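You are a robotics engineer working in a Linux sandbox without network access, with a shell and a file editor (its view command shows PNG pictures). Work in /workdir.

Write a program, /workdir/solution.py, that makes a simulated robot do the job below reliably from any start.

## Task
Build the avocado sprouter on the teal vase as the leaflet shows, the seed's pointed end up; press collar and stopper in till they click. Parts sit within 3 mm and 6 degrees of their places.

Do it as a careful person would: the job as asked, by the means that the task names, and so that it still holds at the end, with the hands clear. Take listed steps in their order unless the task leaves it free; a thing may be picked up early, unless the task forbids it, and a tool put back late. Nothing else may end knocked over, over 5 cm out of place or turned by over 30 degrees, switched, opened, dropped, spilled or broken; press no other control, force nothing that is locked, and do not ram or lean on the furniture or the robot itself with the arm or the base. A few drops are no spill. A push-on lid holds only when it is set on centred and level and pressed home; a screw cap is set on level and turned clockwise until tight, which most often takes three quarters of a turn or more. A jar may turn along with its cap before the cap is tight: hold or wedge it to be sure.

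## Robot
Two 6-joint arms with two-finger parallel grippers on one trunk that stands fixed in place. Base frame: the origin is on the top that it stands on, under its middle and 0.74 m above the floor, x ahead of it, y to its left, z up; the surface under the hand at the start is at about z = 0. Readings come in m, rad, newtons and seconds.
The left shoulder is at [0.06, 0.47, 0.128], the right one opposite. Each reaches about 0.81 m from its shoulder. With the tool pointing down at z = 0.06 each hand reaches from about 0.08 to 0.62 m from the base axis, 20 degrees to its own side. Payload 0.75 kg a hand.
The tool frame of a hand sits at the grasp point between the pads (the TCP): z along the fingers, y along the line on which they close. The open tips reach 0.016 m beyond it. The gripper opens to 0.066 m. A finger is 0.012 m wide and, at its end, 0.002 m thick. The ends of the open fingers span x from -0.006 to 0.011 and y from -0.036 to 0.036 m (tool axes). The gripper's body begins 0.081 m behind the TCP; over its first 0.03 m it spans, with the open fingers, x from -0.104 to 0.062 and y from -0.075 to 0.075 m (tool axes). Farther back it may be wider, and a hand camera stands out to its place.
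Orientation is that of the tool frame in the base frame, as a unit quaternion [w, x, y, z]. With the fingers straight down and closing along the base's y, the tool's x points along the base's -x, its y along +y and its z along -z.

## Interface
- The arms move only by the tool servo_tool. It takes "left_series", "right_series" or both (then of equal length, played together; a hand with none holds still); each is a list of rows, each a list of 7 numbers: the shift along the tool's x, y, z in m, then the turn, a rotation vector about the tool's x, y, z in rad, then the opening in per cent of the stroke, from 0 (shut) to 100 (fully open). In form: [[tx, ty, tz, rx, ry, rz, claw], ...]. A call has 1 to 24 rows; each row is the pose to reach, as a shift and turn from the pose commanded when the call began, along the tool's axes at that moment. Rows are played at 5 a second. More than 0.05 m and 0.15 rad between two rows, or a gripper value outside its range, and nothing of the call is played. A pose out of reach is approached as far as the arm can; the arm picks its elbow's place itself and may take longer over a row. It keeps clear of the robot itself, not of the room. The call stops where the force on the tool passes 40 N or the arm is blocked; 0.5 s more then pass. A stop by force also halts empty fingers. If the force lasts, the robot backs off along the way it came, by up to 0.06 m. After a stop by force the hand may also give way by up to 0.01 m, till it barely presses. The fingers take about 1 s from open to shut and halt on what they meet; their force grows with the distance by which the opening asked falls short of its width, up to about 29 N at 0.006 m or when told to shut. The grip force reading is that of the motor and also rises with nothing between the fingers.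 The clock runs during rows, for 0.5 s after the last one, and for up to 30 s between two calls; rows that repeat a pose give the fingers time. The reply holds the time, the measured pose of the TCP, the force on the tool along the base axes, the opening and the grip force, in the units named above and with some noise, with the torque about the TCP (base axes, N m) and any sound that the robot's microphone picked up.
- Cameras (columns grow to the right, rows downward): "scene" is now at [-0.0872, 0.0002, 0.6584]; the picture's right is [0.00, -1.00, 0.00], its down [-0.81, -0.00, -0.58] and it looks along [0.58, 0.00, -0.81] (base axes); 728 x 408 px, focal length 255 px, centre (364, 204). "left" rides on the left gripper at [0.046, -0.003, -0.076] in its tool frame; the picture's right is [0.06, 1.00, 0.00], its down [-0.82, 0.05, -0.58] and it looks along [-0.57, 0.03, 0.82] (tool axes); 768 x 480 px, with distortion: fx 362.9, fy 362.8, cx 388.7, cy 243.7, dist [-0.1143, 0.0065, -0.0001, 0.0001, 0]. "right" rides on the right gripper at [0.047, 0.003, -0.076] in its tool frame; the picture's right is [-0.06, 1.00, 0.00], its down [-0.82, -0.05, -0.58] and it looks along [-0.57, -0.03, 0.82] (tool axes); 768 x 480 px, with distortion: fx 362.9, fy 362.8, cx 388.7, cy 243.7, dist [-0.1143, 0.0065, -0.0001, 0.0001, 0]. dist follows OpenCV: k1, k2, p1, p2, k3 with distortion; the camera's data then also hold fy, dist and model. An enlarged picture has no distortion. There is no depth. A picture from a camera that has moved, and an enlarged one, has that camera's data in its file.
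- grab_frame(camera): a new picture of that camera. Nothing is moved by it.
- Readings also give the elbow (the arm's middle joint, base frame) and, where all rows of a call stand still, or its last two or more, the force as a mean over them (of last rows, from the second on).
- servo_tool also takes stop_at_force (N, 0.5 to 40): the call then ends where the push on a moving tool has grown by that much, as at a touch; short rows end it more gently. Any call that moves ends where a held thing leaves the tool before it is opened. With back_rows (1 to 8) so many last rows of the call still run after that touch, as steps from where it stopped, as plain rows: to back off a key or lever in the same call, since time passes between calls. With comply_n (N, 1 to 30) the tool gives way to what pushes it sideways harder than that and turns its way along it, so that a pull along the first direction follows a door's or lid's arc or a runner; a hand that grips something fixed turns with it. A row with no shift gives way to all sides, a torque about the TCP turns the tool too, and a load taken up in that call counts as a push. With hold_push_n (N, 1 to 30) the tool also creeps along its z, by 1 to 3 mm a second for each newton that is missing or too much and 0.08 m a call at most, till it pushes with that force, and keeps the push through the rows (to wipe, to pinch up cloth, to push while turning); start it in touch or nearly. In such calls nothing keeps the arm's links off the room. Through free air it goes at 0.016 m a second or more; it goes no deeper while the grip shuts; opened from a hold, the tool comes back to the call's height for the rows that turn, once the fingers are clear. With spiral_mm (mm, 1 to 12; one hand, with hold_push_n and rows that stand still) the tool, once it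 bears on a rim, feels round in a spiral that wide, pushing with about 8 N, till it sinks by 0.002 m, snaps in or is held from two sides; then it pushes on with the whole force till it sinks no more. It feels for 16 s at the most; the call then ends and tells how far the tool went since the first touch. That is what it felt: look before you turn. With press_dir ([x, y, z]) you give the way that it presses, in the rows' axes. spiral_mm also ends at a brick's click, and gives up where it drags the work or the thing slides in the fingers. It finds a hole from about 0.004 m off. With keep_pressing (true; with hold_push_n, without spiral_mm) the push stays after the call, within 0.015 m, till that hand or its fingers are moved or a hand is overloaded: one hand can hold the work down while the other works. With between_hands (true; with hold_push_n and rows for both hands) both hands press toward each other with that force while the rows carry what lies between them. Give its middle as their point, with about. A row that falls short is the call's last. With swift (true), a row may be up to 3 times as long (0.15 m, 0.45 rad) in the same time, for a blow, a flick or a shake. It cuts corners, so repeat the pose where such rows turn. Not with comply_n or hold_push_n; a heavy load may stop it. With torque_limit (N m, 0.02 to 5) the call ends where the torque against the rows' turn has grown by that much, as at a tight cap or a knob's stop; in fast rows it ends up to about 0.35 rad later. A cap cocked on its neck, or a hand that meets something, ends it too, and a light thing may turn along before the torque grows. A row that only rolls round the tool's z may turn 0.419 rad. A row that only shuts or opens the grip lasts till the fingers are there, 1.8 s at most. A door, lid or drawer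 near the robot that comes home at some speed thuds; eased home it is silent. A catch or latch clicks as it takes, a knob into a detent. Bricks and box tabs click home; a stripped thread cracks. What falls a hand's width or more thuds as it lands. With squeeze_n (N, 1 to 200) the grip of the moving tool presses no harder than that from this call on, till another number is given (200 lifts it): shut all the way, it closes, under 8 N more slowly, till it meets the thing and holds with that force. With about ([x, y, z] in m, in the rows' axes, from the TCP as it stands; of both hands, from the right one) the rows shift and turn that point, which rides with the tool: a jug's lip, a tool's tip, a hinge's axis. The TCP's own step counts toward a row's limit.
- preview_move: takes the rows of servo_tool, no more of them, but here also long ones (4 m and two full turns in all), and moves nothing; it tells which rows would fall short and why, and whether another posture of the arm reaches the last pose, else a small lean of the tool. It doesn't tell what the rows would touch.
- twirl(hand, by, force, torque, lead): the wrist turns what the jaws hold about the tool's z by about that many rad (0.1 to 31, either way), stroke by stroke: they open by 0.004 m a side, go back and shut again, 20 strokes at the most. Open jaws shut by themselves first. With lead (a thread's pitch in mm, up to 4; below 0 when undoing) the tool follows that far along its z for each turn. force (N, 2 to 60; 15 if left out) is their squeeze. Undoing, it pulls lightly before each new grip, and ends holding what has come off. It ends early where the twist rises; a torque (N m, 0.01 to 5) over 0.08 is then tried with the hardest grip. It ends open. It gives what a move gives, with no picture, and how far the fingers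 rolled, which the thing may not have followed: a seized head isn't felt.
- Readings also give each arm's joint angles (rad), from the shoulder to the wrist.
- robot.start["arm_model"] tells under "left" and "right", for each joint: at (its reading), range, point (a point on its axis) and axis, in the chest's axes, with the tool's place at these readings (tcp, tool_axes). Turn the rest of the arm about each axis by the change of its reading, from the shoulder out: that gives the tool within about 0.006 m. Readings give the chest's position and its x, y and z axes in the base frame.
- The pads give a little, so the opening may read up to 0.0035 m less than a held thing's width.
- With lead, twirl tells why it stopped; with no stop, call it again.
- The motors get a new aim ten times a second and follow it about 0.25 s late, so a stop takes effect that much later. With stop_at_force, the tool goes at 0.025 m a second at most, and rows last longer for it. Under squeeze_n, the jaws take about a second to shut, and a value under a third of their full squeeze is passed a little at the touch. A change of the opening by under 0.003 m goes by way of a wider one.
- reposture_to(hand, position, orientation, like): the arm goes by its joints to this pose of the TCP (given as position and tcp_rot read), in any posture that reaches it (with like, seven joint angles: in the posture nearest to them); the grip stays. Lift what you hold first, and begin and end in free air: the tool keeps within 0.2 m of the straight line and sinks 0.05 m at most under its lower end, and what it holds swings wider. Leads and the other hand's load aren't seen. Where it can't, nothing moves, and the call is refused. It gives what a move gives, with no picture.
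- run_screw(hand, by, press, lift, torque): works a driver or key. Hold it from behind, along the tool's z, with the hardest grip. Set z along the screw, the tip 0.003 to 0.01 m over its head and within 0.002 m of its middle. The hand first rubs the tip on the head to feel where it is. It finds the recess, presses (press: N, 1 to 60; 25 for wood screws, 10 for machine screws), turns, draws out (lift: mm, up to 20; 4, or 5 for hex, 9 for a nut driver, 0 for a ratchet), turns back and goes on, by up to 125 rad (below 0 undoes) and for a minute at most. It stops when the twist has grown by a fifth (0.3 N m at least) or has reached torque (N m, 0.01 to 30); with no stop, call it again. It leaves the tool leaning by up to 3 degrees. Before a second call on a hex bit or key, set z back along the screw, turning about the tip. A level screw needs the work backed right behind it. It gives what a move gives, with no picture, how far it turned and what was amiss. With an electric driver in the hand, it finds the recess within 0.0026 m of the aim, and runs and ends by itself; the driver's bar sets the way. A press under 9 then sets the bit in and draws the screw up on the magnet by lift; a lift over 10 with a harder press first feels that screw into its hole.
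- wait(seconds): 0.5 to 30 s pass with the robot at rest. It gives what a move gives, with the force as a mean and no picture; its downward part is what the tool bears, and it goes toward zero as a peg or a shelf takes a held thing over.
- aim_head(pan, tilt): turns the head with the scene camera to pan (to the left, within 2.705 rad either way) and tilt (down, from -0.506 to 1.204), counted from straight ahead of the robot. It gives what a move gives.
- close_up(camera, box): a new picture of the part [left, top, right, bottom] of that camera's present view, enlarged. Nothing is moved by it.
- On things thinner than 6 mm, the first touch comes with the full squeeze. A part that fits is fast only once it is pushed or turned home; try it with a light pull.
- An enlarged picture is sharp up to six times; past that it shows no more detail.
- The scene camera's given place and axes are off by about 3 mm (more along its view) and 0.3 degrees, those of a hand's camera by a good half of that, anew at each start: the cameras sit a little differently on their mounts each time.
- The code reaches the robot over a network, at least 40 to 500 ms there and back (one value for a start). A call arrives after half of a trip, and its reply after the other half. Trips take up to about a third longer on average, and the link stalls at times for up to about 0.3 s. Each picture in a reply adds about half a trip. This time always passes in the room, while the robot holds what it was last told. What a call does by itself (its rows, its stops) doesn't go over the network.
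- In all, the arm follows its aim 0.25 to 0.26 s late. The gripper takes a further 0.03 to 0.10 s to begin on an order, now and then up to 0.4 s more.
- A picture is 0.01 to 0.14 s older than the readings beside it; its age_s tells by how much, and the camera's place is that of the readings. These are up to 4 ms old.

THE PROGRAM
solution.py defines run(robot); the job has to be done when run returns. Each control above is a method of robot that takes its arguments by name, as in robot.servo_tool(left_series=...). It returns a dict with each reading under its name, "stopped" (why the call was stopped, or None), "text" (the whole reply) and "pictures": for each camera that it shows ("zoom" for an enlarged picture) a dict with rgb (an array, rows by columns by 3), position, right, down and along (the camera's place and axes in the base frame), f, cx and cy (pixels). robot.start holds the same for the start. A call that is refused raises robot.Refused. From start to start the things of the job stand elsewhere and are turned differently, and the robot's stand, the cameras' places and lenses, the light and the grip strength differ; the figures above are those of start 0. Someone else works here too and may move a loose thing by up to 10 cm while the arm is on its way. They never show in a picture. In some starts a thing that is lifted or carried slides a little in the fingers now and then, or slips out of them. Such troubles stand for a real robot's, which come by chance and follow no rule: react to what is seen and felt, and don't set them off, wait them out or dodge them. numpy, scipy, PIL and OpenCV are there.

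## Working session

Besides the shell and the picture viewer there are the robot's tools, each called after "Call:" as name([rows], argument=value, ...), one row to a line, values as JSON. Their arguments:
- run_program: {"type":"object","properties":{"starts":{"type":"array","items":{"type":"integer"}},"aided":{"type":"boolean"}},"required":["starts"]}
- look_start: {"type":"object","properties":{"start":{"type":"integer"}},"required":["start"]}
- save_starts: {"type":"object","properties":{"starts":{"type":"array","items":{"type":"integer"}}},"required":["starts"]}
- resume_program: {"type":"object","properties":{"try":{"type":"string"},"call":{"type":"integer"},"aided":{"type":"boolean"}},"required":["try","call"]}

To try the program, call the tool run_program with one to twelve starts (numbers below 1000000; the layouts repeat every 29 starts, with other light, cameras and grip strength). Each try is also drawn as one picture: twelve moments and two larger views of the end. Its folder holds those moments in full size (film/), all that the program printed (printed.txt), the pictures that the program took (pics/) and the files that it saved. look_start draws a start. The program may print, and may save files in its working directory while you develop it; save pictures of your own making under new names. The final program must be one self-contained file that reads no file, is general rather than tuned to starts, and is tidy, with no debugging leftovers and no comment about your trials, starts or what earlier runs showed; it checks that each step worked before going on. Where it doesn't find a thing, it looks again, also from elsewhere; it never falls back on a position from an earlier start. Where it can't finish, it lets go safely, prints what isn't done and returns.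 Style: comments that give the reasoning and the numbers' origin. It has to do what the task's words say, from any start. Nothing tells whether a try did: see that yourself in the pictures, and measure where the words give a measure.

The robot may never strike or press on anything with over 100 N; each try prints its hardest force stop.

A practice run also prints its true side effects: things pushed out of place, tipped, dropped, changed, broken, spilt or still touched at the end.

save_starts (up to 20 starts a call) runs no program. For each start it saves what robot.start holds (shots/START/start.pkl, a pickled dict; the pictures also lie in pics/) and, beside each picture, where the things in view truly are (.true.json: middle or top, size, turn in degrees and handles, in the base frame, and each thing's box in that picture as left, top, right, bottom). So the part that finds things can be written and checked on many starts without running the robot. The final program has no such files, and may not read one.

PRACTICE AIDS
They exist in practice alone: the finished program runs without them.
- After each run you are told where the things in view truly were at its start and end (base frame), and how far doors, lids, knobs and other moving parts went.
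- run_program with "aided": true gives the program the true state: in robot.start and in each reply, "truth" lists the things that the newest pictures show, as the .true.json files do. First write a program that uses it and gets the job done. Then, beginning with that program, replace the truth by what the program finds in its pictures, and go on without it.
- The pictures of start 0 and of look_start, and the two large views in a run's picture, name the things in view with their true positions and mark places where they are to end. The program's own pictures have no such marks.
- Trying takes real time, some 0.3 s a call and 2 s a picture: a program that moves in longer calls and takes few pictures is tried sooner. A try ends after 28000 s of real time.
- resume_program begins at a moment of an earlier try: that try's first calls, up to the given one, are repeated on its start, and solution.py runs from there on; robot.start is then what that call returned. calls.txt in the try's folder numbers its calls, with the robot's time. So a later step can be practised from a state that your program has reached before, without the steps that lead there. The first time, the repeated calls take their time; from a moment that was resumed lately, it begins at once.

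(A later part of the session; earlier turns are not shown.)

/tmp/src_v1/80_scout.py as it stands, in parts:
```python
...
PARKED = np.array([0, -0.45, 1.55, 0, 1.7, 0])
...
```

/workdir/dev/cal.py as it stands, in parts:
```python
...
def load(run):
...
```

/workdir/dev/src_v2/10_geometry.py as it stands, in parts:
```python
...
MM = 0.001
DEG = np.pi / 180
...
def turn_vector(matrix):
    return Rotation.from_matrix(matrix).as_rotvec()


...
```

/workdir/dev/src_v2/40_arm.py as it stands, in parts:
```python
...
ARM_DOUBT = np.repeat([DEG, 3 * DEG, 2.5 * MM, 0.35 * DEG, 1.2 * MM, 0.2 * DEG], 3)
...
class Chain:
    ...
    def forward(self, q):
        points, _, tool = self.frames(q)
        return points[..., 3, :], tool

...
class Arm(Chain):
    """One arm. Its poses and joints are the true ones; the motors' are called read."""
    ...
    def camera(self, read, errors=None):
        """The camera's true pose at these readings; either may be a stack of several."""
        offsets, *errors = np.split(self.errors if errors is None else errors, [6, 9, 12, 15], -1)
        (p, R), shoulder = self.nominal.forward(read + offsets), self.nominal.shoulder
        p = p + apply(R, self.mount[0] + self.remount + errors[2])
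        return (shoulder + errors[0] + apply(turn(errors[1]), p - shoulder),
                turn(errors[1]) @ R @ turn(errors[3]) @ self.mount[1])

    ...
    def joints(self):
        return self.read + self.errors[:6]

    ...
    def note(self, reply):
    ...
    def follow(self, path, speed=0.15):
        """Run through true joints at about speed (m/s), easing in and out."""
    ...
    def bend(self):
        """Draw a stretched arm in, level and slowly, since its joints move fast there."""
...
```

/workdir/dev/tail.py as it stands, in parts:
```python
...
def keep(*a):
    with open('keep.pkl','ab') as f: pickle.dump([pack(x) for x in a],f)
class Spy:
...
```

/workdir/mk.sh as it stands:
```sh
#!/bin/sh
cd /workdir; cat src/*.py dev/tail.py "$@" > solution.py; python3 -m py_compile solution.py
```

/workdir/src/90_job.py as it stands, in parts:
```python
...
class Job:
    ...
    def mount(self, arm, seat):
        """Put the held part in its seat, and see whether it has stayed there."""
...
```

```bash
cd /workdir && ls runs/044_start142 | head -30; head -c 3000 runs/044_start142/calls.txt; ls runs/044_start142/pics | head; grep creep runs/044_start142/log.txt | head -70 | tr '\n' ' '
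```

```text
big_139671683370032.npy
big_139671683370512.npy
big_139671683371088.npy
big_139671683371472.npy
big_139671683372240.npy
big_139671683373200.npy
big_139671683373296.npy
big_139671683375792.npy
big_139671683375888.npy
big_139671683378480.npy
big_139672027121872.npy
big_139672027126768.npy
calls.txt
dbg_012_find.jpg
dbg_012_find.pkl
dbg_013_find.jpg
dbg_013_find.pkl
dbg_014_find.jpg
dbg_014_find.pkl
dbg_015_find.jpg
dbg_015_find.pkl
dbg_016_find.jpg
dbg_016_find.pkl
dbg_017_find.jpg
dbg_017_find.pkl
dbg_050_standoff.jpg
dbg_050_standoff.pkl
dbg_060_load.jpg
dbg_060_load.pkl
dbg_065_load.jpg
1 4.6 s servo_tool
2 6.6 s servo_tool
3 11.6 s servo_tool
4 12.7 s aim_head
5 12.8 s grab_frame
6 12.9 s close_up
7 13.0 s close_up
8 13.1 s close_up
9 13.3 s close_up
10 13.4 s close_up
11 13.5 s close_up
12 17.3 s close_up
13 18.2 s close_up
14 19.3 s close_up
15 20.3 s close_up
16 21.0 s close_up
17 22.9 s close_up
18 24.5 s close_up
19 28.0 s servo_tool
20 28.0 s grab_frame
21 35.3 s servo_tool
22 35.3 s grab_frame
23 42.4 s servo_tool
24 42.4 s grab_frame
25 50.5 s servo_tool
26 50.6 s grab_frame
27 57.8 s servo_tool
28 57.8 s grab_frame
29 66.8 s servo_tool
30 68.0 s servo_tool
31 68.0 s close_up
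32 71.5 s servo_tool
33 71.6 s grab_frame
34 79.9 s servo_tool
35 80.0 s grab_frame
36 86.3 s servo_tool
37 86.3 s grab_frame
38 93.7 s servo_tool
39 93.8 s grab_frame
40 99.0 s servo_tool
41 99.1 s grab_frame
42 106.4 s servo_tool
43 107.5 s servo_tool
44 107.6 s close_up
45 117.8 s servo_tool
46 117.9 s close_up
47 118.0 s grab_frame
48 120.1 s servo_tool
49 120.2 s grab_frame
50 122.3 s close_up
51 124.7 s servo_tool
52 125.6 s servo_tool
53 126.6 s servo_tool
54 129.0 s servo_tool
55 130.0 s servo_tool
56 130.9 s servo_tool
57 131.9 s servo_tool
58 133.3 s servo_tool
59 135.5 s servo_tool
60 135.5 s close_up
61 144.4 s servo_tool
62 144.5 s close_up
63 144.6 s grab_frame
64 147.1 s servo_tool
65 147.2 s close_up
66 149.8 s servo_tool
67 151.0 s servo_tool
68 152.0 s servo_tool
69 152.9 s servo_tool
70 154.3 s servo_tool
71 157.1 s servo_tool
72 162.8 s servo_tool
73 163.9 s servo_tool
74 164.0 s close_up
75 171.1 s servo_tool
76 172.9 s servo_tool
77 172.9 s close_up
78 173.0 s grab_frame
79 175.6 s servo_tool
80 175.7 s grab_frame
81 177.3 s close_up
82 179.9 s servo_tool
83 182.2 s servo_tool
84 183.2 s servo_tool
85 184.2 s servo_tool
86 185.6 s servo_tool
87 187.7 s servo_tool
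88 187.8 s close_up
89 193.1 s servo_tool
90 193.1 s close_up
91 195.5 s servo_tool
92 196.5 s servo_tool
93 198.4 s servo_tool
94 199.4 s servo_tool
95 199.5 s close_up
96 200.9 s servo_tool
97 201.9 s servo_tool
98 202.8 s servo_tool
99 205.6 s servo_tool
100 208.4 s servo_tool
101 211.2 s servo_tool
102 212.2 s servo_tool
103 213.2 s servo_tool
104 214.3 s servo_tool
105 215.3 s servo_tool
106 215.4 s close_up
107 216.8 s servo_tool
108 217.8 s servo_tool
109 218.7 s servo_tool
110 219.7 s servo_tool
111 220.7 s servo_tool
112 223.4 s servo_tool
113 226.2 s servo_tool
114 227.2 s servo_tool
115 228.2 s servo_tool
116 229.6 s servo_tool
117 232.3 s servo_tool
118 232.4 s close_up
119 235.1 s servo_tool
120 235.2 s close_up
121 236.9 s servo_tool
122 239.1 s servo_tool
123 240.0 s servo_tool
124 241.0 s servo_tool
125 242.0 s servo_tool
126 243.2 s servo_tool
127 244.2 s servo_tool
128 246.9 s servo_tool
129 251.5 s servo_tool
130 251.6 s close_up
131 258.4 s servo_tool
132 258.5 s close_up
133 258.6 s grab_frame
134 261.9 s servo_tool
135 261.9 s grab_frame
136 264.0 s close_up
137 266.7 s servo_tool
138 269.1 s servo_tool
139 270.1 s servo_tool
140 271.1 s servo_to000_left.json
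000_left.png
000_right.json
000_right.png
000_scene.json
000_scene.png
007_scene.json
007_scene.png
008_zoom.json
008_zoom.png
     creep [ 0.1 -0.9  0.9]      creep [-1.1 -2.  -0.2]      creep [-3.5 -1.2 -1.1]      creep [-0.4 -1.2 -0.1]      creep [-2.4 -2.  -0.4]      creep [ 0.4 -0.   0.3]      creep [0.9 0.2 0.3]      creep [0.4 0.1 0.7]      creep [0.5 0.4 0.3]      creep [0.4 0.4 0. ]      creep [ 0.3 -0.1  0.9]      creep [0.1 0.  0.4]      creep [ 0.1 -0.  -0.3]      creep [ 0.3 -0.   0.1]      creep [0.6 0.2 0.1]      creep [ 0.5  0.1 -0.1]      creep [-3.9 -0.9 -0.3]      creep [-4.  -1.  -0.4]      creep [ 0.5 -0.3  1. ]      creep [-3.9 -1.2 -0.4]      creep [-1.7 -1.7 -0.4]      creep [-1.7 -1.9 -0.4]      creep [-1.5 -1.9 -0.5]      creep [-1.6 -2.  -0.4]      creep [-1.5 -1.8 -0.6]      creep [-1.2 -1.5 -0.7]      creep [-1.2 -1.5 -0.4]      creep [ 0.6 -0.4  0.4]      creep [-1.1 -1.7 -0.6]      creep [-1.7 -1.5 -0.4]      creep [-1.2 -1.6 -0.4]      creep [-1.8 -1.8 -0.6]      creep [-2.4 -1.9 -0.5]      creep [-2.4 -1.5 -0.5]      creep [ 0.5 -0.3  0.6]      creep [-2.3 -1.9 -0.6]      creep [-1.7 -1.9 -0.6]      creep [-1.6 -1.6 -0.7]      creep [-1.8 -2.  -0.5]      creep [-1.6 -1.8 -0.7]      creep [-1.8 -1.8 -0.6]      creep [0.3 0.  0.5]      creep [-1.5 -1.8 -0.7]      creep [-1.5 -1.7 -0.6]      creep [-1.5 -1.8 -0.5]      creep [-1.4 -2.  -0.7]      creep [ 0.2 -0.4  0.2]      creep [0.6 0.1 0.2]      creep [-0.1  0.2 -0.3]      creep [ 0.8 -0.1  0.2]      creep [0.5 0.3 0.1]      creep [0.5 0.  0.1]      creep [-2.4 -1.9 -0.4]      creep [-2.7 -1.8 -0.5]      creep [ 0.2 -0.2  0.5]      creep [-2.8 -1.9 -0.5]      creep [-1.6 -1.9 -0.4]      creep [-1.7 -1.6 -0.6]      creep [-1.9 -1.9 -0.9]      creep [-1.4 -1.8 -0.5] 
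```

```bash
cd /workdir && cat > dev/k1.py <<'E'
exec(open('/workdir/dev/lib.py').read())
class L: pass
for run in ['044_start142','044_start134','044_start130','044_start131']:
    f=open(f'runs/{run}/keep.pkl','rb'); s=pickle.load(f)[1]
    l=L(); l.start=s
    for side in('left','right'):
        a=Arm(l,side); p,R=a.nominal.forward(a.read)
        w,*xyz=s[side+'_tcp_rot']; R0=Rotation.from_quat([*xyz,w]).as_matrix()
        print(run,side,'resid',(p-s[side+'_position'])/MM,turn_vector(R@R0.T)/DEG,'mount',a.mount[0]/MM, 'shoulder',a.shoulder,a.links/MM,a.crook)
print(s.keys()); print({k:v for k,v in s['pictures']['left'].items() if k!='rgb'}); print(s['text']); print(s['arm_model'])
E
python3 dev/k1.py
```

```text
044_start142 left resid [ 0.01 -0.   -0.  ] [ 0.01  0.03 -0.03] mount [ 48.4   -2.84 -76.53] shoulder [0.06 0.47 0.13] [305.84 300.05 199.82] 0.1960488738789642
044_start142 right resid [0.01 0.01 0.01] [-0.02  0.07  0.01] mount [ 45.99   2.57 -76.72] shoulder [ 0.06 -0.47  0.13] [305.85 300.07 199.83] 0.19589751077074502
044_start134 left resid [ 0.   -0.    0.01] [ 0.03  0.06 -0.02] mount [ 44.8   -3.43 -76.64] shoulder [0.06 0.47 0.13] [305.84 299.99 199.73] 0.1958482819540539
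044_start134 right resid [0.01 0.01 0.01] [-0.    0.05  0.01] mount [ 46.67   3.26 -76.52] shoulder [ 0.06 -0.47  0.13] [305.84 300.06 199.72] 0.19602109946775192
044_start130 left resid [0.01 0.   0.  ] [ 0.04  0.06 -0.06] mount [ 48.48  -2.76 -76.8 ] shoulder [0.06 0.47 0.13] [305.86 300.05 199.73] 0.1960694175140747
044_start130 right resid [ 0.01 -0.   -0.  ] [-0.   -0.03  0.04] mount [ 46.54   2.57 -76.2 ] shoulder [ 0.06 -0.47  0.13] [305.91 300.04 199.72] 0.19580940032594396
044_start131 left resid [ 0.01 -0.01  0.02] [ 0.07  0.1  -0.01] mount [ 46.15  -1.21 -76.56] shoulder [0.06 0.47 0.13] [305.91 299.99 199.73] 0.19576216107045652
044_start131 right resid [ 0.01 -0.   -0.  ] [0.02 0.03 0.01] mount [ 46.86   2.71 -76.23] shoulder [ 0.06 -0.47  0.13] [305.91 300.04 199.82] 0.19595772728756383
dict_keys(['stopped', 'text', 'clock', 'left_position', 'left_tcp_rot', 'left_wrist_force', 'left_ft_torque', 'left_grip_width', 'left_gripper_force', 'left_joint angles', 'left_elbow', 'right_position', 'right_tcp_rot', 'right_wrist_force', 'right_ft_torque', 'right_grip_width', 'right_gripper_force', 'right_joint angles', 'right_elbow', 'chest position', 'chest axes', 'head pan, tilt', 'pictures', 'arm_model'])
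{'position': array([0.3 , 0.06, 0.32]), 'right': array([-0.06,  1.  ,  0.02]), 'down': array([0.82, 0.04, 0.57]), 'along': array([ 0.57,  0.04, -0.82]), 'f': 362.9, 'cx': 388.7, 'cy': 243.7, 'fy': 362.8, 'dist': array([-0.11,  0.01, -0.  ,  0.  ,  0.  ]), 'model': 'radial', 'age_s': 0.046}
clock: 0.0
left_position: [0.3476, 0.0581, 0.2384]
left_tcp_rot: [-0.004, 0.003, 1.0, 0.007]
left_wrist_force: [0.0, 0.9, -1.2]
left_ft_torque: [-0.03, -0.01, 0.0]
left_grip_width: 0.066
left_gripper_force: 0.1
left_joint angles: [0.962, 0.623, 0.0, 0.602, 0.0, 1.934, 0.955]
left_elbow: [0.1864, 0.2894, 0.3387]
right_position: [0.3987, -0.3766, 0.2411]
right_tcp_rot: [-0.006, -0.002, 1.0, -0.002]
right_wrist_force: [-0.9, 0.2, -0.2]
right_ft_torque: [0.0, -0.02, -0.01]
right_grip_width: 0.0657
right_gripper_force: 0.1
right_joint angles: [0.269, -0.017, 0.0, 1.55, 0.0, 1.623, 0.265]
right_elbow: [0.1117, -0.4559, 0.4298]
chest position: [0.0001, 0.0, 0.128]
chest axes: [[1.0, 0.0, 0.0], [0.0, 1.0, 0.0], [0.0, 0.0, 1.0]]
head pan, tilt: [-0.169, 0.956]
{'left': {'at': [0.96098, 0.62378, 0.0, 0.60196, 0.00017, 1.93348, 0.95504], 'range': [[-3.05433, 3.05433], [-1.81514, 1.22173], [0.0, 0.0], [0.03491, 3.10669], [-3.05433, 3.05433], [-1.8326, 2.19911], [-3.05433, 3.05433]], 'point': [[0.06, 0.47, -0.048], [0.06, 0.47, 0.0], [0.06, 0.47, 0.0], [0.188, 0.2867, 0.2088], [0.2958, 0.1324, 0.2764], [0.3497, 0.0553, 0.3103], [0.3486, 0.0568, 0.2055]], 'axis': [[0.0, 0.0, -1.0], [0.8198, 0.5727, 0.0], [0.0, 0.0, 0.0], [0.8198, 0.5727, 0.0], [-0.5389, 0.7714, -0.3383], [0.8198, 0.5726, -0.0001], [0.0101, -0.0142, 0.9998]], 'slides': [False, False, False, False, False, False, False], 'tcp': [0.3477, 0.0581, 0.1106], 'tool_axes': [[-0.9999, 0.0052, 0.0094], [0.0053, 0.9999, 0.0142], [-0.0093, 0.0142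, -0.9999]]}, 'right': {'at': [0.26948, -0.01833, 0.0, 1.55038, -0.00017, 1.62246, 0.26581], 'range': [[-3.05433, 3.05433], [-1.81514, 1.22173], [0.0, 0.0], [0.03491, 3.10669], [-3.05433, 3.05433], [-1.8326, 2.19911], [-3.05433, 3.05433]], 'point': [[0.06, -0.47, -0.048], [0.06, -0.47, 0.0], [0.06, -0.47, 0.0], [0.1121, -0.4556, 0.3011], [0.3048, -0.4024, 0.3088], [0.4011, -0.3758, 0.3127], [0.3998, -0.3761, 0.2079]], 'axis': [[0.0, 0.0, 1.0], [-0.2663, 0.9639, 0.0], [0.0, 0.0, 0.0], [-0.2663, 0.9639, 0.0], [0.9632, 0.2661, 0.0386], [-0.2663, 0.9639, -0.0001], [-0.0124, -0.0036, -0.9999]], 'slides': [False, False, False, False, False, False, False], 'tcp': [0.3987, -0.3765, 0.1129], 'tool_axes': [[-0.9999, -0.0029, 0.0117], [-0.003, 1.0, -0.0035], [-0.0116, -0.0036, -0.9999]]}}
```

```bash
cd /workdir && cat > dev/k2.py <<'E'

def run(robot):
    robot=Spy(robot); job=Job(robot); robot.job=job
    data=[]
    for arm in job.arms:
        arm.bend()
        rng=np.random.default_rng(1)
        arm.follow([np.r_[arm.joints[0],PARKED[1:]]]); arm.follow([PARKED])
    for arm in job.arms:
        for k in range(9):
            q=PARKED+rng.uniform(-1,1,6)*[0.4,0.15,0.15,0.6,0.3,2.2]
            arm.follow([q])
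            a=robot.servo_tool(**{arm.side+'_series':[[0,0,0,0,0,0,100]]})
            g=robot.grab_frame(camera=arm.side)
            b=robot.wait(seconds=0.5)
            if k==0: print(g.keys(),g['text'])
            pic={k:v for k,v in g['pictures'][arm.side].items() if k!='rgb'}
            data.append((arm.side,{k:v for k,v in a.items() if k!='pictures'},pic,{k:v for k,v in b.items() if k!='pictures'},{k:v for k,v in g.items() if k!='pictures'}))
        arm.follow([PARKED])
    pickle.dump(data,open('data.pkl','wb'))
E
./mk.sh dev/k2.py; sed -n 1,209p src/80_scout.py
```

```text
# ------------------------------------------------------------------ looking round

# Reach, height, yaw off the arm's line and pitch for calibration, and the least turn of the
# waist outwards. They set each joint well apart and keep the camera steeply over the grain.
CALIBRATION_POSES = ((0.30, 0.16, 0, -25, -15), (0.26, 0.14, 20, -25, -85),
                     (0.34, 0.19, -60, -20, -85), (0.44, 0.12, 55, -10, -85),
                     (0.52, 0.10, 0, 12, -85))
# Reach and turn of the waist from which a hand sees what the head cannot.
LOOKOUTS = ((0.30, -80), (0.44, -60), (0.44, -35), (0.34, -5))
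# The ways in which a part that has not gone into its seat may lean.
LEANINGS = np.concatenate([heading(np.arange(ways) * 2 * np.pi / ways) * angle * DEG for angle, ways
                           in ((0, 1), (11, 6), (24, 8), (42, 10), (64, 12), (88, 12))])


class Scout:
    """Keeps the room's picture of the table up to date."""

    def __init__(self, link):
        self.link = link
        self.arms = [Arm(link, "left"), Arm(link, "right")]
        self.room = Room(self.arms)
        self.calibration = self.overview = None

    def go(self, arm, goal, wary=False):
        """Move to the true joints goal; a wary arm looks again before it comes down."""
        arm.bend()
        across, down, speed = self.room.route(arm, goal)
        if wary:
            arm.follow(across, speed)
            self.confirm(arm)
            arm.follow(down, speed / 2)
        else:
            arm.follow(np.r_[across, down], speed)

    def park(self, arm):
        if np.abs(arm.joints - PARKED).max() > 0.15:
            self.go(arm, PARKED)

    def zoom(self, points):
        """The head's enlarged picture of these points."""
        pixels = self.overview.project(np.array(points))
        low = np.clip(pixels.min(0), 0, self.overview.size - 20)
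        high = np.clip(pixels.max(0), low + 20, self.overview.size)
        return self.calibration.correct(self.link.picture("scene", [*low, *high]))

    def zoom_on(self, *bodies):
        points = np.concatenate([body.surface() for body in bodies])
        margin = self.overview.R @ [0.045, 0.045, 0]
        return self.zoom(np.r_[points - margin, points + margin])

    def confirm(self, arm=None):
        """Make sure that all that the head or this hand can see is still where it was."""
        room = self.room
        things = [room.pile(), *room.loose()]
        view = self.zoom_on(*things)
        cameras = [(view, self.zoom_on)]
        if arm is not None:
            points, radii = room.balls(arm, arm.joints, arm.width, arm.load)
            for point, pixel, radius in zip(points, view.project(points), radii + 15 * MM):
                cv2.circle(view.open, np.int32(np.clip(pixel, -9999, 9999)),
                           int(radius * view.scale(point)), 0, -1)
            cameras.append((arm.look(), arm.look_at))
        for thing in things:
            others, scores = [other for other in things + room.loads() if other is not thing], []
            for view, enlarge in cameras:
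                if max(scores, default=0) < FOUND and thing.share_seen(view, others) > 0.8:
                    scores.append(fit(thing, [view], 2 * MM, DEG, others=others).score)
                    log("  confirm", thing.shape.name, enlarge.__name__, round(scores[-1], 2))  # DEBUG
                    if scores[-1] < FOUND:
                        scores.append(refit(thing, [enlarge(thing)], MM, DEG, [0 * UP], others).score)
            if max(scores, default=1) < FOUND:
                for view, enlarge in cameras:  # DEBUG
                    show(view, things, "gone_" + enlarge.__name__)  # DEBUG
                raise Setback(f"the {thing.shape.name} is no longer where it was")

    def recognise(self, guess, view, reach):
        """How a loose part lies near the guess: the way of resting that fits the view best."""
        shape = guess.shape
        others, pixel = self.room.near(shape, guess.middle), view.project(guess.middle)
        # The seed cannot stand on its point.
        ends = [UP, -UP] if shape in PARTS and shape is not SEED else [UP]
        sides = heading(np.arange(12) * np.pi / 6) if shape in PARTS else []
        guesses = slide([resting(shape, view, pixel, self.room, axis) for axis in (*ends, *sides)],
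                        view, reach, others)
        guesses[len(ends):] = sorted(guesses[len(ends):], key=score_of)[-3:]
        found = []
        for body in guesses + ([guess] if guess.score else []):
            # A part may stand a few degrees aslant, with its rim on the tray's.
            lean = [3, 3, 0] if abs(body.axis[2]) > 0.5 else [4, 4, 10]
            body = fit(body, [view], np.array([2, 2, 0.7]) * MM, np.array(lean) * DEG, others=others)
            found.append(vouched(body, view, others))
        log("   ", shape.name, [round(b.score, 2) for b in found])  # DEBUG
        return max(found, key=lambda body: body.score + 0.05 * (body.axis[2] > 0.5))

    def on_pile(self, shape, view):
        """How the part sits at its seat, going by this view."""
        seat = self.room.seat(shape)
        others = self.room.near(shape, seat.p)
        return vouched(refit(seat, [view], 1.5 * MM, 2 * DEG, LEANINGS, others), view, others)

    def take_stock(self, view):
        """Note which parts are on the vase still, and whether the next one is perched there."""
        room = self.room
        while room.built and self.on_pile(room.built[-1], view).score < 0.7 * FOUND:
            del room.bodies[room.built.pop()]
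        for shape in filter(room.lacks, PARTS[len(room.built):][:1]):
            body = self.on_pile(shape, view)
            log("  perched?", shape.name, round(body.score, 2))  # DEBUG
            if body.score > 1.4 * FOUND:  # the pile's own edges flatter the score
                room.enter(body)

    def search(self, plan, enlarge):
        """Look in a plan for all that is not found yet; enlarge gives a closer picture."""
        room = self.room
        # Each thing that is found is left out of the search for the fainter ones after it.
        for shape in filter(room.lacks, (VASE, CRADLE, STOPPER, SEED, DOME, COLLAR)):
            for pixel in spots(plan, shape, room):
                forms = [Pile(room.built), VASE] if shape is VASE and room.built else [shape]
                guess = resting(forms[0], plan, pixel, room)
                view = enlarge(guess)
                body = max((self.recognise(Body(form, guess.p), view, 25 * MM) for form in forms),
                           key=score_of)
                show(view, [body], "find")  # DEBUG
                if body.score > FOUND:
                    log("  found", shape.name, np.round(body.axis, 2), truth(body))  # DEBUG
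                    room.enter(body)
                    if shape is VASE:
                        room.enter(room.pile())
                        self.take_stock(view)
                    break

    def survey(self):
        """Find the leaflet, the tray, the vase and the loose parts with the head."""
        room = self.room
        plan = stitch([self.zoom([[x, y, 0] for x in xs for y in ys])
                       for xs in ((-0.09, 0.22), (0.2, 0.7)) for ys in ((-0.64, -0.28), (-0.3, 0.12), (0.1, 0.54))])
        # Between the two arms' feet most of what the head sees is table.
        middle = level_grid([0.05, -0.3], (30, 65), 10 * MM).reshape(-1, 3)
        plan.wood = self.calibration.wood["scene"] = wood_tint(plan, middle)
        room.bodies = {}
        room.leaflet = find_leaflet(plan, off_robot(plan, self.arms))
        room.tray = find_tray(plan, open_table(plan, room))
        self.search(plan, self.zoom_on)
        return plan

    def look_round(self):
        """Let the hands look from other sides for whatever the head has not found."""
        room = self.room
        for arm in self.arms[::-1]:
            for reach, waist in LOOKOUTS:
                yaw = np.sign(arm.shoulder[1]) * waist * DEG
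                q = arm.inverse(arm.shoulder * [1, 1, 0] + heading(yaw) * reach + 0.2 * UP,
                                hand_axes(yaw, -12 * DEG))
                if any(map(room.lacks, (VASE, *PARTS))) and not arm.load and room.admits(arm, q, 0.03):
                    arm.opening = STROKE
                    self.go(arm, q)
                    plan = stitch([arm.look()])
                    plan.wood = self.calibration.wood[arm.side]
                    self.search(plan, arm.look_at)
            self.park(arm)

    def over_grain(self, arm, reach, height, yaw, pitch, waist):
        """The joints for a calibration pose, with the waist turned to where it sees bare wood."""
        bearings = np.sign(arm.shoulder[1]) * np.arange(waist, 11, 5) * DEG
        postures = arm.inverse(arm.shoulder * [1, 1, 0] + heading(bearings) * reach + height * UP,
                               hand_axes(bearings + yaw * DEG, pitch * DEG))
        postures = postures[self.room.admits(arm, postures, 0.04)]
        view, bare, wood = arm.mask_fingers(arm.lens), self.calibration.bare, []
        for view.p, view.R in zip(*arm.camera(arm.read_joints(postures))):
            wood.append(np.sum(view.shows(bare) & (length(bare - view.p) < 1.4 * view.p[2])))
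        # The first bearings lead over the middle of the table, where the work is.
        return postures[np.argmax(np.array(wood) >= 0.7 * max(wood))] if wood else None

    def calibrate(self, arm):
        """Show the hand's camera the grain from several postures, if need be again from higher."""
        sighted = arm.sight_fingers()
        for rise, enough in ((0.0, 5), (0.06, 4)):
            for reach, height, *angles in CALIBRATION_POSES:
                q = self.over_grain(arm, reach, height + rise, *angles)
                if q is not None and self.calibration.learnt(arm) < enough:
                    with suppress(Setback):  # the other postures will do
                        self.go(arm, q)
                        sighted = sighted or arm.sight_fingers()
                        self.calibration.learn(arm, arm.look())
        self.park(arm)

    def begin(self):
        """Raise the arms, find everything and calibrate the hands."""
        self.calibration = Calibration(self.arms)
        for arm in self.arms:
            arm.adopt(0 * ARM_DOUBT)
            arm.bend()
            arm.follow([arm.joints + [0, -0.3, 0, 0, 0, 0], PARKED])
        self.link.call("aim_head", pan=0.0, tilt=1.1)
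        self.overview = self.link.picture("scene")
        room, plan = self.room, self.survey()
        # The table top ends about 4 cm short of the right wall.
        self.calibration.chart(plan, open_table(plan, room) & (plan.cells[..., 1] > WALL_RIGHT + 0.06)
                               & (room.beyond_tray(plan.cells) > 15 * MM))
        for arm in self.arms:
            self.calibrate(arm)
        for place in [body.p for body in room.bodies.values()] + \
                [thing[0] for thing in (room.tray, room.leaflet) if thing]:
            place += self.calibration.drift(place)
        for arm in self.arms:
            arm.calibrated = self.calibration.learnt(arm) >= 3
        self.look_round()
```

Call:
run_program(starts=[142,134])

```text
start 142: the program crashed; ended at 12 s after 4 calls; force stops 0; side effects: none; picture: runs/047_start142/film.png
truly, at the start (base frame, m): sprouting vase middle [0.291, 0.147, 0.056], turned -89.0 degrees; seed cradle middle [0.354, 0.033, 0.01], turned -140.0 degrees; avocado seed middle [0.177, -0.077, 0.022], turned 93.0 degrees; glass dome middle [0.258, 0.031, 0.042], turned 139.0 degrees; cork collar middle [0.447, -0.126, 0.011], turned 179.0 degrees; vent stopper middle [0.331, -0.192, 0.017], turned -119.0 degrees; sprouter parts tray middle [0.322, -0.17, 0.007], turned -90.0 degrees; sprouter leaflet middle [0.602, 0.028, 0.133], turned -92.0 degrees
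truly, at the end (base frame, m): sprouting vase middle [0.291, 0.147, 0.056], turned -89.0 degrees; seed cradle middle [0.354, 0.033, 0.01], turned -140.0 degrees; avocado seed middle [0.177, -0.077, 0.022], turned 93.0 degrees; glass dome middle [0.258, 0.031, 0.042], turned 139.0 degrees; cork collar middle [0.447, -0.126, 0.011], turned 179.0 degrees; vent stopper middle [0.331, -0.192, 0.017], turned -119.0 degrees; sprouter parts tray middle [0.322, -0.17, 0.007], turned -90.0 degrees
[4]    heard None stopped stopped in row 14 (right hand): the arm was blocked (upper arm on something outside); the commanded pose is now the measured one
Traceback (most recent call last):
  File "solution.py", line 2235, in run
    arm.follow([np.r_[arm.joints[0],PARKED[1:]]]); arm.follow([PARKED])
    ~~~~~~~~~~^^^^^^^^^^^^^^^^^^^^^^^^^^^^^^^^^^^
  File "solution.py", line 723, in follow
    self.play(aims)
    ~~~~~~~~~^^^^^^
  File "solution.py", line 699, in play
    raise Setback(f"the {self.side} arm was stopped: {self.stopped}")
<run_path>.Setback: the right arm was stopped: stopped in row 14 (right hand): the arm was blocked (upper arm on something outside); the commanded pose is now the measured one

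start 134: the program crashed; ended at 10 s after 3 calls; force stops 0; side effects: none; picture: runs/047_start134/film.png
truly, at the start (base frame, m): sprouting vase middle [0.336, 0.157, 0.056], turned -152.0 degrees; seed cradle middle [0.446, -0.279, 0.01], turned -174.0 degrees; avocado seed middle [0.391, -0.007, 0.022], turned -116.0 degrees; glass dome middle [0.347, -0.257, 0.047], turned 6.0 degrees; cork collar middle [0.356, -0.118, 0.016], turned -90.0 degrees; vent stopper middle [0.153, -0.148, 0.012], turned -137.0 degrees; sprouter parts tray middle [0.322, -0.17, 0.007], turned -90.0 degrees; sprouter leaflet middle [0.582, 0.011, 0.133], turned -90.0 degrees
truly, at the end (base frame, m): sprouting vase middle [0.336, 0.157, 0.056], turned -152.0 degrees; seed cradle middle [0.446, -0.279, 0.01], turned -174.0 degrees; avocado seed middle [0.391, -0.007, 0.022], turned -116.0 degrees; glass dome middle [0.347, -0.257, 0.047], turned 6.0 degrees; cork collar middle [0.356, -0.118, 0.016], turned -90.0 degrees; vent stopper middle [0.153, -0.148, 0.012], turned -137.0 degrees; sprouter parts tray middle [0.322, -0.17, 0.007], turned -90.0 degrees
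[3]    heard None stopped stopped in row 12 (right hand): the arm was blocked (upper arm on something outside); the commanded pose is now the measured one
Traceback (most recent call last):
  File "solution.py", line 2235, in run
    arm.follow([np.r_[arm.joints[0],PARKED[1:]]]); arm.follow([PARKED])
    ~~~~~~~~~~^^^^^^^^^^^^^^^^^^^^^^^^^^^^^^^^^^^
  File "solution.py", line 723, in follow
    self.play(aims)
    ~~~~~~~~~^^^^^^
  File "solution.py", line 699, in play
    raise Setback(f"the {self.side} arm was stopped: {self.stopped}")
<run_path>.Setback: the right arm was stopped: stopped in row 12 (right hand): the arm was blocked (upper arm on something outside); the commanded pose is now the measured one
```

```bash
cd /workdir && sed -i 's/arm.follow(\[np.r_\[arm.joints\[0\],PARKED\[1:\]\]\]); arm.follow(\[PARKED\])/arm.follow([arm.joints + [0, -0.3, 0, 0, 0, 0], PARKED])/; s/q=PARKED+rng.uniform(-1,1,6)\*\[0.4,0.15,0.15,0.6,0.3,2.2\]/q=PARKED+[-np.sign(arm.shoulder[1])*0.5,0.4,-0.3,0,0,0]+rng.uniform(-1,1,6)*[0.5,0.1,0.15,0.6,0.3,2.2]/' dev/k2.py && ./mk.sh dev/k2.py
```

```text
(no output)
```

Call:
run_program(starts=[142,134])

```text
start 142: the program ran to its end; ended at 129 s after 81 calls; force stops 0; side effects: none; picture: runs/048_start142/film.png
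truly, at the start (base frame, m): sprouting vase middle [0.291, 0.147, 0.056], turned -89.0 degrees; seed cradle middle [0.354, 0.033, 0.01], turned -140.0 degrees; avocado seed middle [0.177, -0.077, 0.022], turned 93.0 degrees; glass dome middle [0.258, 0.031, 0.042], turned 139.0 degrees; cork collar middle [0.447, -0.126, 0.011], turned 179.0 degrees; vent stopper middle [0.331, -0.192, 0.017], turned -119.0 degrees; sprouter parts tray middle [0.322, -0.17, 0.007], turned -90.0 degrees; sprouter leaflet middle [0.602, 0.028, 0.133], turned -92.0 degrees
truly, at the end (base frame, m): sprouting vase middle [0.291, 0.147, 0.056], turned -89.0 degrees; seed cradle middle [0.354, 0.033, 0.01], turned -140.0 degrees; avocado seed middle [0.177, -0.077, 0.022], turned 93.0 degrees; glass dome middle [0.258, 0.031, 0.042], turned 139.0 degrees; cork collar middle [0.447, -0.126, 0.011], turned 179.0 degrees; vent stopper middle [0.331, -0.192, 0.017], turned -119.0 degrees
dict_keys(['stopped', 'text', 'taken', 'pictures']) taken
dict_keys(['stopped', 'text', 'taken', 'pictures']) taken

start 134: the program ran to its end; ended at 155 s after 80 calls; force stops 0; side effects: none; picture: runs/048_start134/film.png
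truly, at the start (base frame, m): sprouting vase middle [0.336, 0.157, 0.056], turned -152.0 degrees; seed cradle middle [0.446, -0.279, 0.01], turned -174.0 degrees; avocado seed middle [0.391, -0.007, 0.022], turned -116.0 degrees; glass dome middle [0.347, -0.257, 0.047], turned 6.0 degrees; cork collar middle [0.356, -0.118, 0.016], turned -90.0 degrees; vent stopper middle [0.153, -0.148, 0.012], turned -137.0 degrees; sprouter parts tray middle [0.322, -0.17, 0.007], turned -90.0 degrees; sprouter leaflet middle [0.582, 0.011, 0.133], turned -90.0 degrees
truly, at the end (base frame, m): sprouting vase middle [0.336, 0.157, 0.056], turned -152.0 degrees; seed cradle middle [0.446, -0.279, 0.01], turned -174.0 degrees; avocado seed middle [0.391, -0.007, 0.022], turned -116.0 degrees; glass dome middle [0.347, -0.257, 0.047], turned 6.0 degrees; cork collar middle [0.356, -0.118, 0.016], turned -90.0 degrees; vent stopper middle [0.153, -0.148, 0.012], turned -137.0 degrees
dict_keys(['stopped', 'text', 'taken', 'pictures']) taken
dict_keys(['stopped', 'text', 'taken', 'pictures']) taken
```

```bash
cd /workdir && cat > dev/k3.py <<'E'
exec(open('/workdir/dev/lib.py').read())
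class L: pass
for run in ['048_start142','048_start134']:
    s=pickle.load(open(f'runs/{run}/keep.pkl','rb'))[1]; l=L(); l.start=s
    data=pickle.load(open(f'runs/{run}/data.pkl','rb'))
    for side in('left','right'):
        arm=Arm(l,side); print(run,side)
        for sd,a,pic,b,g in [(side,s,s['pictures'][side],s,0)]+data:
            if sd!=side: continue
            out=[]
            for r in (a,b):
                w,*xyz=r[side+'_tcp_rot']; R0=Rotation.from_quat([*xyz,w]).as_matrix(); p0=np.array(r[side+'_position'])
                arm.note(r); p,R=arm.nominal.forward(arm.read)
                Rc=np.array([pic[k] for k in('right','down','along')]).T
                out+=[R0.T@(pic['position']-p0)/MM]
            q=np.array(r[side+'_joint angles'])[[0,1,3,4,5,6]]*arm.signs
            print(*out,'rot',turn_vector(R0.T@Rc@arm.mount[1].T)/DEG,'resid',(p-p0)/MM,'raw',(arm.nominal.forward(q)[0]-p0)/MM,q)
E
python3 dev/k3.py
```

```text
048_start142 left
[ 48.36  -2.82 -76.55] [ 48.36  -2.82 -76.55] rot [-0.01  0.03  0.03] resid [ 0.01 -0.   -0.  ] raw [ 0.04 -0.16 -0.44] [-0.89  0.2   1.28 -0.    1.68 -0.89]
[ 47.49  -2.76 -77.56] [ 47.69  -2.73 -77.42] rot [-0.07  0.07  0.08] resid [ 0.01 -0.01  0.  ] raw [ 0.53 -0.44 -0.74] [-0.49  0.05  1.15  0.54  1.59 -0.34]
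[ 47.64  -4.06 -76.29] [ 47.41  -4.1  -76.25] rot [ 0.02 -0.1  -0.06] resid [ 0.01 -0.01  0.01] raw [ 0.54 -0.04  0.14] [-0.17 -0.07  1.27 -0.56  1.84  0.18]
[ 47.74  -3.5  -77.31] [ 47.89  -3.42 -77.29] rot [ 0.03 -0.   -0.01] resid [ 0.01 -0.01  0.01] raw [ 0.18 -0.3   0.29] [-0.68  0.01  1.2  -0.05  1.48 -0.43]
[ 44.61  -2.75 -76.7 ] [ 44.67  -2.73 -76.69] rot [ 0.03 -0.23 -0.1 ] resid [ 0.01 -0.01  0.01] raw [ 0.75 -0.11  0.04] [-0.8  -0.09  1.31 -0.26  1.69  2.11]
[ 45.32  -3.55 -77.58] [ 45.19  -3.62 -77.5 ] rot [ 0.18 -0.18  0.02] resid [ 0.02 -0.01  0.01] raw [ 0.59 -0.01  0.42] [-0.03  0.    1.27 -0.28  1.5   2.08]
[ 45.71  -4.45 -77.15] [ 45.8   -4.35 -77.21] rot [ 0.07 -0.27  0.02] resid [-0.    0.01 -0.01] raw [ 0.05  0.12 -0.23] [-0.49 -0.13  1.28  0.34  1.76  1.83]
[ 44.63  -3.12 -76.2 ] [ 44.67  -3.25 -76.17] rot [-0.04 -0.29  0.06] resid [ 0.01 -0.   -0.01] raw [ 0.65 -0.19 -0.72] [-0.97 -0.03  1.23 -0.51  1.78  1.55]
[ 46.29  -4.48 -76.99] [ 46.18  -4.38 -76.97] rot [ 0.22 -0.12  0.02] resid [ 0.01 -0.01  0.01] raw [ 0.1  -0.19 -0.31] [-0.4  -0.09  1.36 -0.    1.7   1.12]
[ 45.83  -3.72 -77.41] [ 45.74  -3.77 -77.32] rot [ 0.21 -0.16  0.07] resid [ 0.02 -0.01  0.01] raw [0.71 0.21 0.5 ] [-0.85  0.02  1.31  0.35  1.52  1.33]
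048_start142 right
[ 45.9    2.6  -76.78] [ 45.9    2.6  -76.78] rot [ 0.02  0.07 -0.01] resid [0.01 0.01 0.01] raw [-0.09  0.13 -0.17] [1.07 0.46 0.74 0.   1.96 1.07]
[ 46.27   2.4  -76.85] [ 46.37   2.4  -76.75] rot [-0.05  0.05 -0.03] resid [ 0.02 -0.01  0.01] raw [ 0.36 -0.02 -0.16] [ 0.19 -0.12  1.35  0.42  1.93 -0.13]
[ 46.75   2.43 -76.52] [ 46.83   2.42 -76.23] rot [-0.25 -0.05 -0.05] resid [-0.   -0.01 -0.01] raw [-0.13 -0.07 -0.17] [ 0.27 -0.15  1.29  0.27  1.91 -0.96]
[ 46.21   2.38 -76.64] [ 46.14   2.42 -76.73] rot [-0.15  0.02 -0.03] resid [ 0.   -0.01 -0.  ] raw [ 0.13 -0.21  0.14] [ 0.22 -0.02  1.34  0.56  1.49 -0.08]
[ 45.72   2.85 -76.24] [ 45.85   3.02 -76.12] rot [ 0.18  0.01 -0.19] resid [ 0.01 -0.01  0.  ] raw [ 0.2  -0.02 -0.11] [ 0.91 -0.06  1.27 -0.58  1.8   1.85]
[ 47.04   2.65 -76.27] [ 47.14   2.7  -76.21] rot [-0.07 -0.2  -0.21] resid [ 0.   -0.02 -0.01] raw [ 0.13 -0.28 -0.45] [ 0.82  0.03  1.3  -0.31  1.86 -1.27]
[ 46.62   2.39 -76.49] [ 46.62   2.3  -76.45] rot [-0.12 -0.1  -0.1 ] resid [-0.   -0.02 -0.01] raw [ 0.22 -0.56 -0.97] [ 0.83 -0.13  1.35 -0.4   1.63 -0.81]
[ 46.5    1.97 -76.21] [ 46.66   2.03 -76.18] rot [-0.18 -0.08 -0.13] resid [ 0.01 -0.01  0.01] raw [ 0.24 -0.13  0.3 ] [ 0.69 -0.12  1.23 -0.59  1.55 -0.35]
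[ 46.18   2.3  -76.34] [ 46.1    2.36 -76.62] rot [-0.08 -0.06  0.01] resid [-0.   -0.01 -0.  ] raw [ 0.05 -0.26 -0.13] [ 0.09 -0.02  1.21  0.28  1.78 -0.31]
[ 47.38   2.86 -76.32] [ 47.41   2.84 -76.52] rot [-0.11 -0.25 -0.09] resid [ 0.01 -0.02 -0.01] raw [ 0.53 -0.57 -0.21] [ 0.87 -0.02  1.34 -0.2   1.73 -1.33]
048_start134 left
[ 44.71  -3.46 -76.7 ] [ 44.71  -3.46 -76.7 ] rot [-0.03  0.06  0.02] resid [ 0.   -0.    0.01] raw [-0.27 -0.08 -0.3 ] [-0.69  0.03  1.49 -0.    1.63 -0.68]
[ 44.11  -3.06 -75.87] [ 44.3   -3.04 -75.78] rot [0.04 0.15 0.07] resid [ 0.01 -0.    0.01] raw [ 0.03 -0.17 -0.05] [-0.49  0.05  1.15  0.54  1.59 -0.34]
[ 44.44  -2.8  -76.67] [ 44.35  -2.73 -76.45] rot [-0.02 -0.05  0.04] resid [-0.    0.01  0.  ] raw [-0.07  0.63 -0.  ] [-0.17 -0.07  1.26 -0.56  1.85  0.17]
[ 44.24  -2.83 -75.83] [ 44.4   -2.67 -75.79] rot [0.03 0.07 0.01] resid [0.01 0.01 0.  ] raw [ 0.12  0.1  -0.01] [-0.67  0.01  1.19 -0.05  1.49 -0.42]
[ 48.24  -1.65 -76.57] [ 48.21  -1.49 -76.71] rot [-0.2  -0.   -0.05] resid [-0.01 -0.    0.  ] raw [0.09 0.12 0.02] [-0.8  -0.1   1.33 -0.26  1.68  2.11]
[ 46.96  -0.69 -76.  ] [ 46.91  -0.83 -75.78] rot [-0.08 -0.16 -0.07] resid [ 0.   -0.01  0.  ] raw [ 0.08 -0.49  0.09] [-0.03  0.    1.27 -0.28  1.5   2.07]
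[ 47.53  -1.2  -76.19] [ 47.51  -1.06 -76.18] rot [-0.15 -0.19  0.05] resid [-0.01  0.02 -0.02] raw [-0.2   0.67 -0.24] [-0.49 -0.13  1.29  0.34  1.77  1.83]
[ 47.29  -1.25 -77.15] [ 47.5   -1.32 -77.04] rot [-0.15 -0.14  0.06] resid [-0.    0.   -0.01] raw [ 0.11 -0.08 -0.62] [-0.96 -0.04  1.24 -0.51  1.78  1.55]
[ 45.62  -0.83 -76.52] [ 45.53  -0.67 -76.4 ] rot [-0.03 -0.16  0.09] resid [ 0.01 -0.   -0.  ] raw [ 0.21 -0.2  -0.27] [-0.41 -0.09  1.35 -0.    1.71  1.11]
[ 47.4   -0.82 -75.93] [ 47.5   -0.9  -75.67] rot [ 0.02 -0.14  0.07] resid [ 0.02 -0.    0.01] raw [ 0.43  0.03 -0.37] [-0.85  0.02  1.3   0.35  1.52  1.32]
048_start134 right
[ 46.59   3.26 -76.57] [ 46.59   3.26 -76.57] rot [ 0.    0.05 -0.01] resid [0.01 0.01 0.01] raw [0.25 0.12 0.37] [0.91 0.3  1.13 0.   1.73 0.9 ]
[ 46.32   3.23 -76.28] [ 46.28   3.18 -76.18] rot [-0.11  0.21 -0.1 ] resid [ 0.02 -0.01  0.01] raw [ 0.19 -0.17 -0.18] [ 0.2  -0.12  1.35  0.43  1.92 -0.12]
[ 45.83   3.47 -76.53] [ 45.82   2.87 -76.16] rot [-0.2   0.17  0.  ] resid [ 0. -0. -0.] raw [ 0.06 -0.11 -0.08] [ 0.27 -0.15  1.29  0.27  1.9  -0.96]
[ 46.47   3.47 -76.38] [ 46.38   3.63 -76.6 ] rot [-0.13  0.02 -0.12] resid [ 0.   -0.01 -0.  ] raw [ 0.14 -0.27  0.45] [ 0.22 -0.02  1.34  0.55  1.49 -0.09]
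[ 46.38   2.86 -76.74] [ 46.95   2.97 -76.07] rot [-0.07 -0.14 -0.19] resid [ 0.01 -0.   -0.  ] raw [ 0.39 -0.03  0.16] [ 0.9  -0.06  1.26 -0.58  1.81  1.85]
[ 45.87   2.64 -76.27] [ 46.07   2.82 -76.96] rot [-0.17  0.04 -0.13] resid [ 0.   -0.01  0.  ] raw [-0.11 -0.11  0.13] [ 0.83  0.03  1.29 -0.3   1.86 -1.27]
[ 45.81   2.77 -76.51] [ 45.54   2.8  -76.51] rot [-0.19  0.14 -0.06] resid [0.   0.02 0.  ] raw [ 0.27  0.46 -0.56] [ 0.83 -0.14  1.35 -0.4   1.62 -0.81]
[ 46.02   2.89 -76.87] [ 46.2    2.96 -76.82] rot [-0.21 -0.02 -0.2 ] resid [-0.  0. -0.] raw [-0.08  0.06 -0.28] [ 0.69 -0.11  1.23 -0.59  1.56 -0.35]
[ 46.29   3.29 -76.36] [ 46.35   3.4  -76.25] rot [-0.07  0.19 -0.09] resid [0.01 0.   0.01] raw [-0.1   0.21 -0.12] [ 0.1  -0.02  1.21  0.27  1.79 -0.3 ]
[ 46.55   2.51 -76.32] [ 46.43   2.28 -76.37] rot [-0.25  0.01 -0.12] resid [ 0.01 -0.   -0.  ] raw [ 0.1  -0.   -0.45] [ 0.87 -0.01  1.34 -0.19  1.73 -1.33]
```

```bash
cd /workdir && cat > dev/k4.py <<'E'
exec(open('/workdir/dev/lib.py').read())
from scipy.optimize import least_squares
class L: pass
for run in ['048_start142','048_start134']:
    s=pickle.load(open(f'runs/{run}/keep.pkl','rb'))[1]; l=L(); l.start=s
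    data=pickle.load(open(f'runs/{run}/data.pkl','rb'))
    for side in('left','right'):
        arm=Arm(l,side); D=[]
        for sd,a,pic,b,g in [(side,s,s['pictures'][side],s,0)]+data:
            if sd!=side: continue
            arm.note(a); qa=arm.read; arm.note(b); D.append(((qa+arm.read)/2,np.array(pic['position']),Rotation.from_matrix(np.array([pic[k] for k in('right','down','along')]).T).as_matrix()))
        for name,mask in (('mount',[0,0,0,0,1,1]),('base',[0,0,1,1,1,1]),('joints',[1,1,0,0,1,1]),('all',[1]*6)):
            m=np.repeat(mask,3)*ARM_DOUBT
            def f(x):
                o=[]
                for q,p,R in D:
                    p1,R1=arm.camera(q,x*m); o.append(np.r_[(p1-p)/MM/0.1,turn_vector(R1@R.T)/DEG/0.03])
                return np.r_[np.concatenate(o),x]
            r=least_squares(f,np.zeros(18)); e=f(r.x)[:-18].reshape(-1,6)
            print(run,side,name,'rms mm %.2f deg %.3f'%(e[:,:3].std()*.1,e[:,3:].std()*.03),r.x*m/np.repeat([DEG,DEG,MM,DEG,MM,DEG],3))
E
python3 dev/k4.py
```

```text
048_start142 left mount rms mm 0.73 deg 0.073 [ 0.    0.    0.    0.    0.    0.    0.    0.    0.    0.    0.    0.   -1.99 -0.71 -0.4   0.06 -0.16  0.01]
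048_start142 left base rms mm 0.16 deg 0.031 [ 0.    0.    0.    0.    0.    0.   -2.56 -0.22  1.44  0.01  0.13  0.04 -1.94  0.07  0.56  0.   -0.18  0.06]
048_start142 left joints rms mm 0.34 deg 0.066 [-0.13 -0.21  0.17 -0.06  0.12 -0.12 -0.   -0.    0.   -0.   -0.   -0.   -1.91  0.08  0.14 -0.01 -0.15  0.  ]
048_start142 left all rms mm 0.15 deg 0.030 [ 0.05 -0.02 -0.04 -0.06  0.02  0.06 -2.53 -0.04  1.34  0.06  0.15  0.01 -1.94  0.03  0.56  0.   -0.17  0.  ]
048_start142 right mount rms mm 0.32 deg 0.073 [ 0.    0.    0.    0.    0.    0.    0.    0.    0.    0.    0.    0.    0.5  -0.03  0.26 -0.09 -0.07 -0.03]
048_start142 right base rms mm 0.12 deg 0.026 [ 0.    0.    0.    0.    0.    0.   -0.39 -0.42  1.01 -0.02  0.15 -0.02  0.48  0.31  0.44 -0.02 -0.13 -0.05]
048_start142 right joints rms mm 0.17 deg 0.055 [-0.1   0.06 -0.1   0.06  0.13 -0.11 -0.   -0.   -0.   -0.    0.    0.    0.44  0.27  0.33 -0.04 -0.11 -0.01]
048_start142 right all rms mm 0.12 deg 0.024 [-0.01 -0.03  0.06 -0.01 -0.   -0.04 -0.17 -0.31  0.96 -0.    0.13 -0.    0.47  0.33  0.37 -0.02 -0.13 -0.01]
048_start134 left mount rms mm 0.96 deg 0.060 [ 0.    0.    0.    0.    0.    0.    0.    0.    0.    0.    0.    0.    1.32  1.59  0.37 -0.06 -0.1   0.02]
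048_start134 left base rms mm 0.13 deg 0.030 [ 0.    0.    0.    0.    0.    0.    1.62 -0.88  1.01 -0.06  0.05  0.01  1.73  0.62  0.85 -0.08 -0.07  0.04]
048_start134 left joints rms mm 0.37 deg 0.052 [ 0.12  0.4  -0.6  -0.12  0.18  0.12 -0.    0.   -0.   -0.    0.    0.    1.65  0.58  0.58 -0.08 -0.07 -0.01]
048_start134 left all rms mm 0.11 deg 0.024 [ 0.04 -0.02  0.04 -0.1  -0.02  0.07  1.86 -0.71  1.04 -0.01  0.01  0.01  1.74  0.57  0.82 -0.09 -0.06 -0.01]
048_start134 right mount rms mm 0.27 deg 0.068 [ 0.    0.    0.    0.    0.    0.    0.    0.    0.    0.    0.    0.   -0.38 -0.21  0.09 -0.12  0.03 -0.07]
048_start134 right base rms mm 0.16 deg 0.032 [ 0.    0.    0.    0.    0.    0.   -0.47  0.12  0.9  -0.09  0.06 -0.01 -0.15 -0.46  0.4  -0.12 -0.03 -0.06]
048_start134 right joints rms mm 0.20 deg 0.049 [ 0.08  0.07 -0.1  -0.06  0.13 -0.01 -0.   -0.    0.   -0.   -0.    0.   -0.24 -0.31  0.19 -0.12 -0.04  0.01]
048_start134 right all rms mm 0.15 deg 0.028 [ 0.01 -0.08  0.12 -0.04 -0.01 -0.06 -0.07  0.42  0.73 -0.06  0.06  0.   -0.18 -0.42  0.17 -0.13 -0.04  0.01]
```

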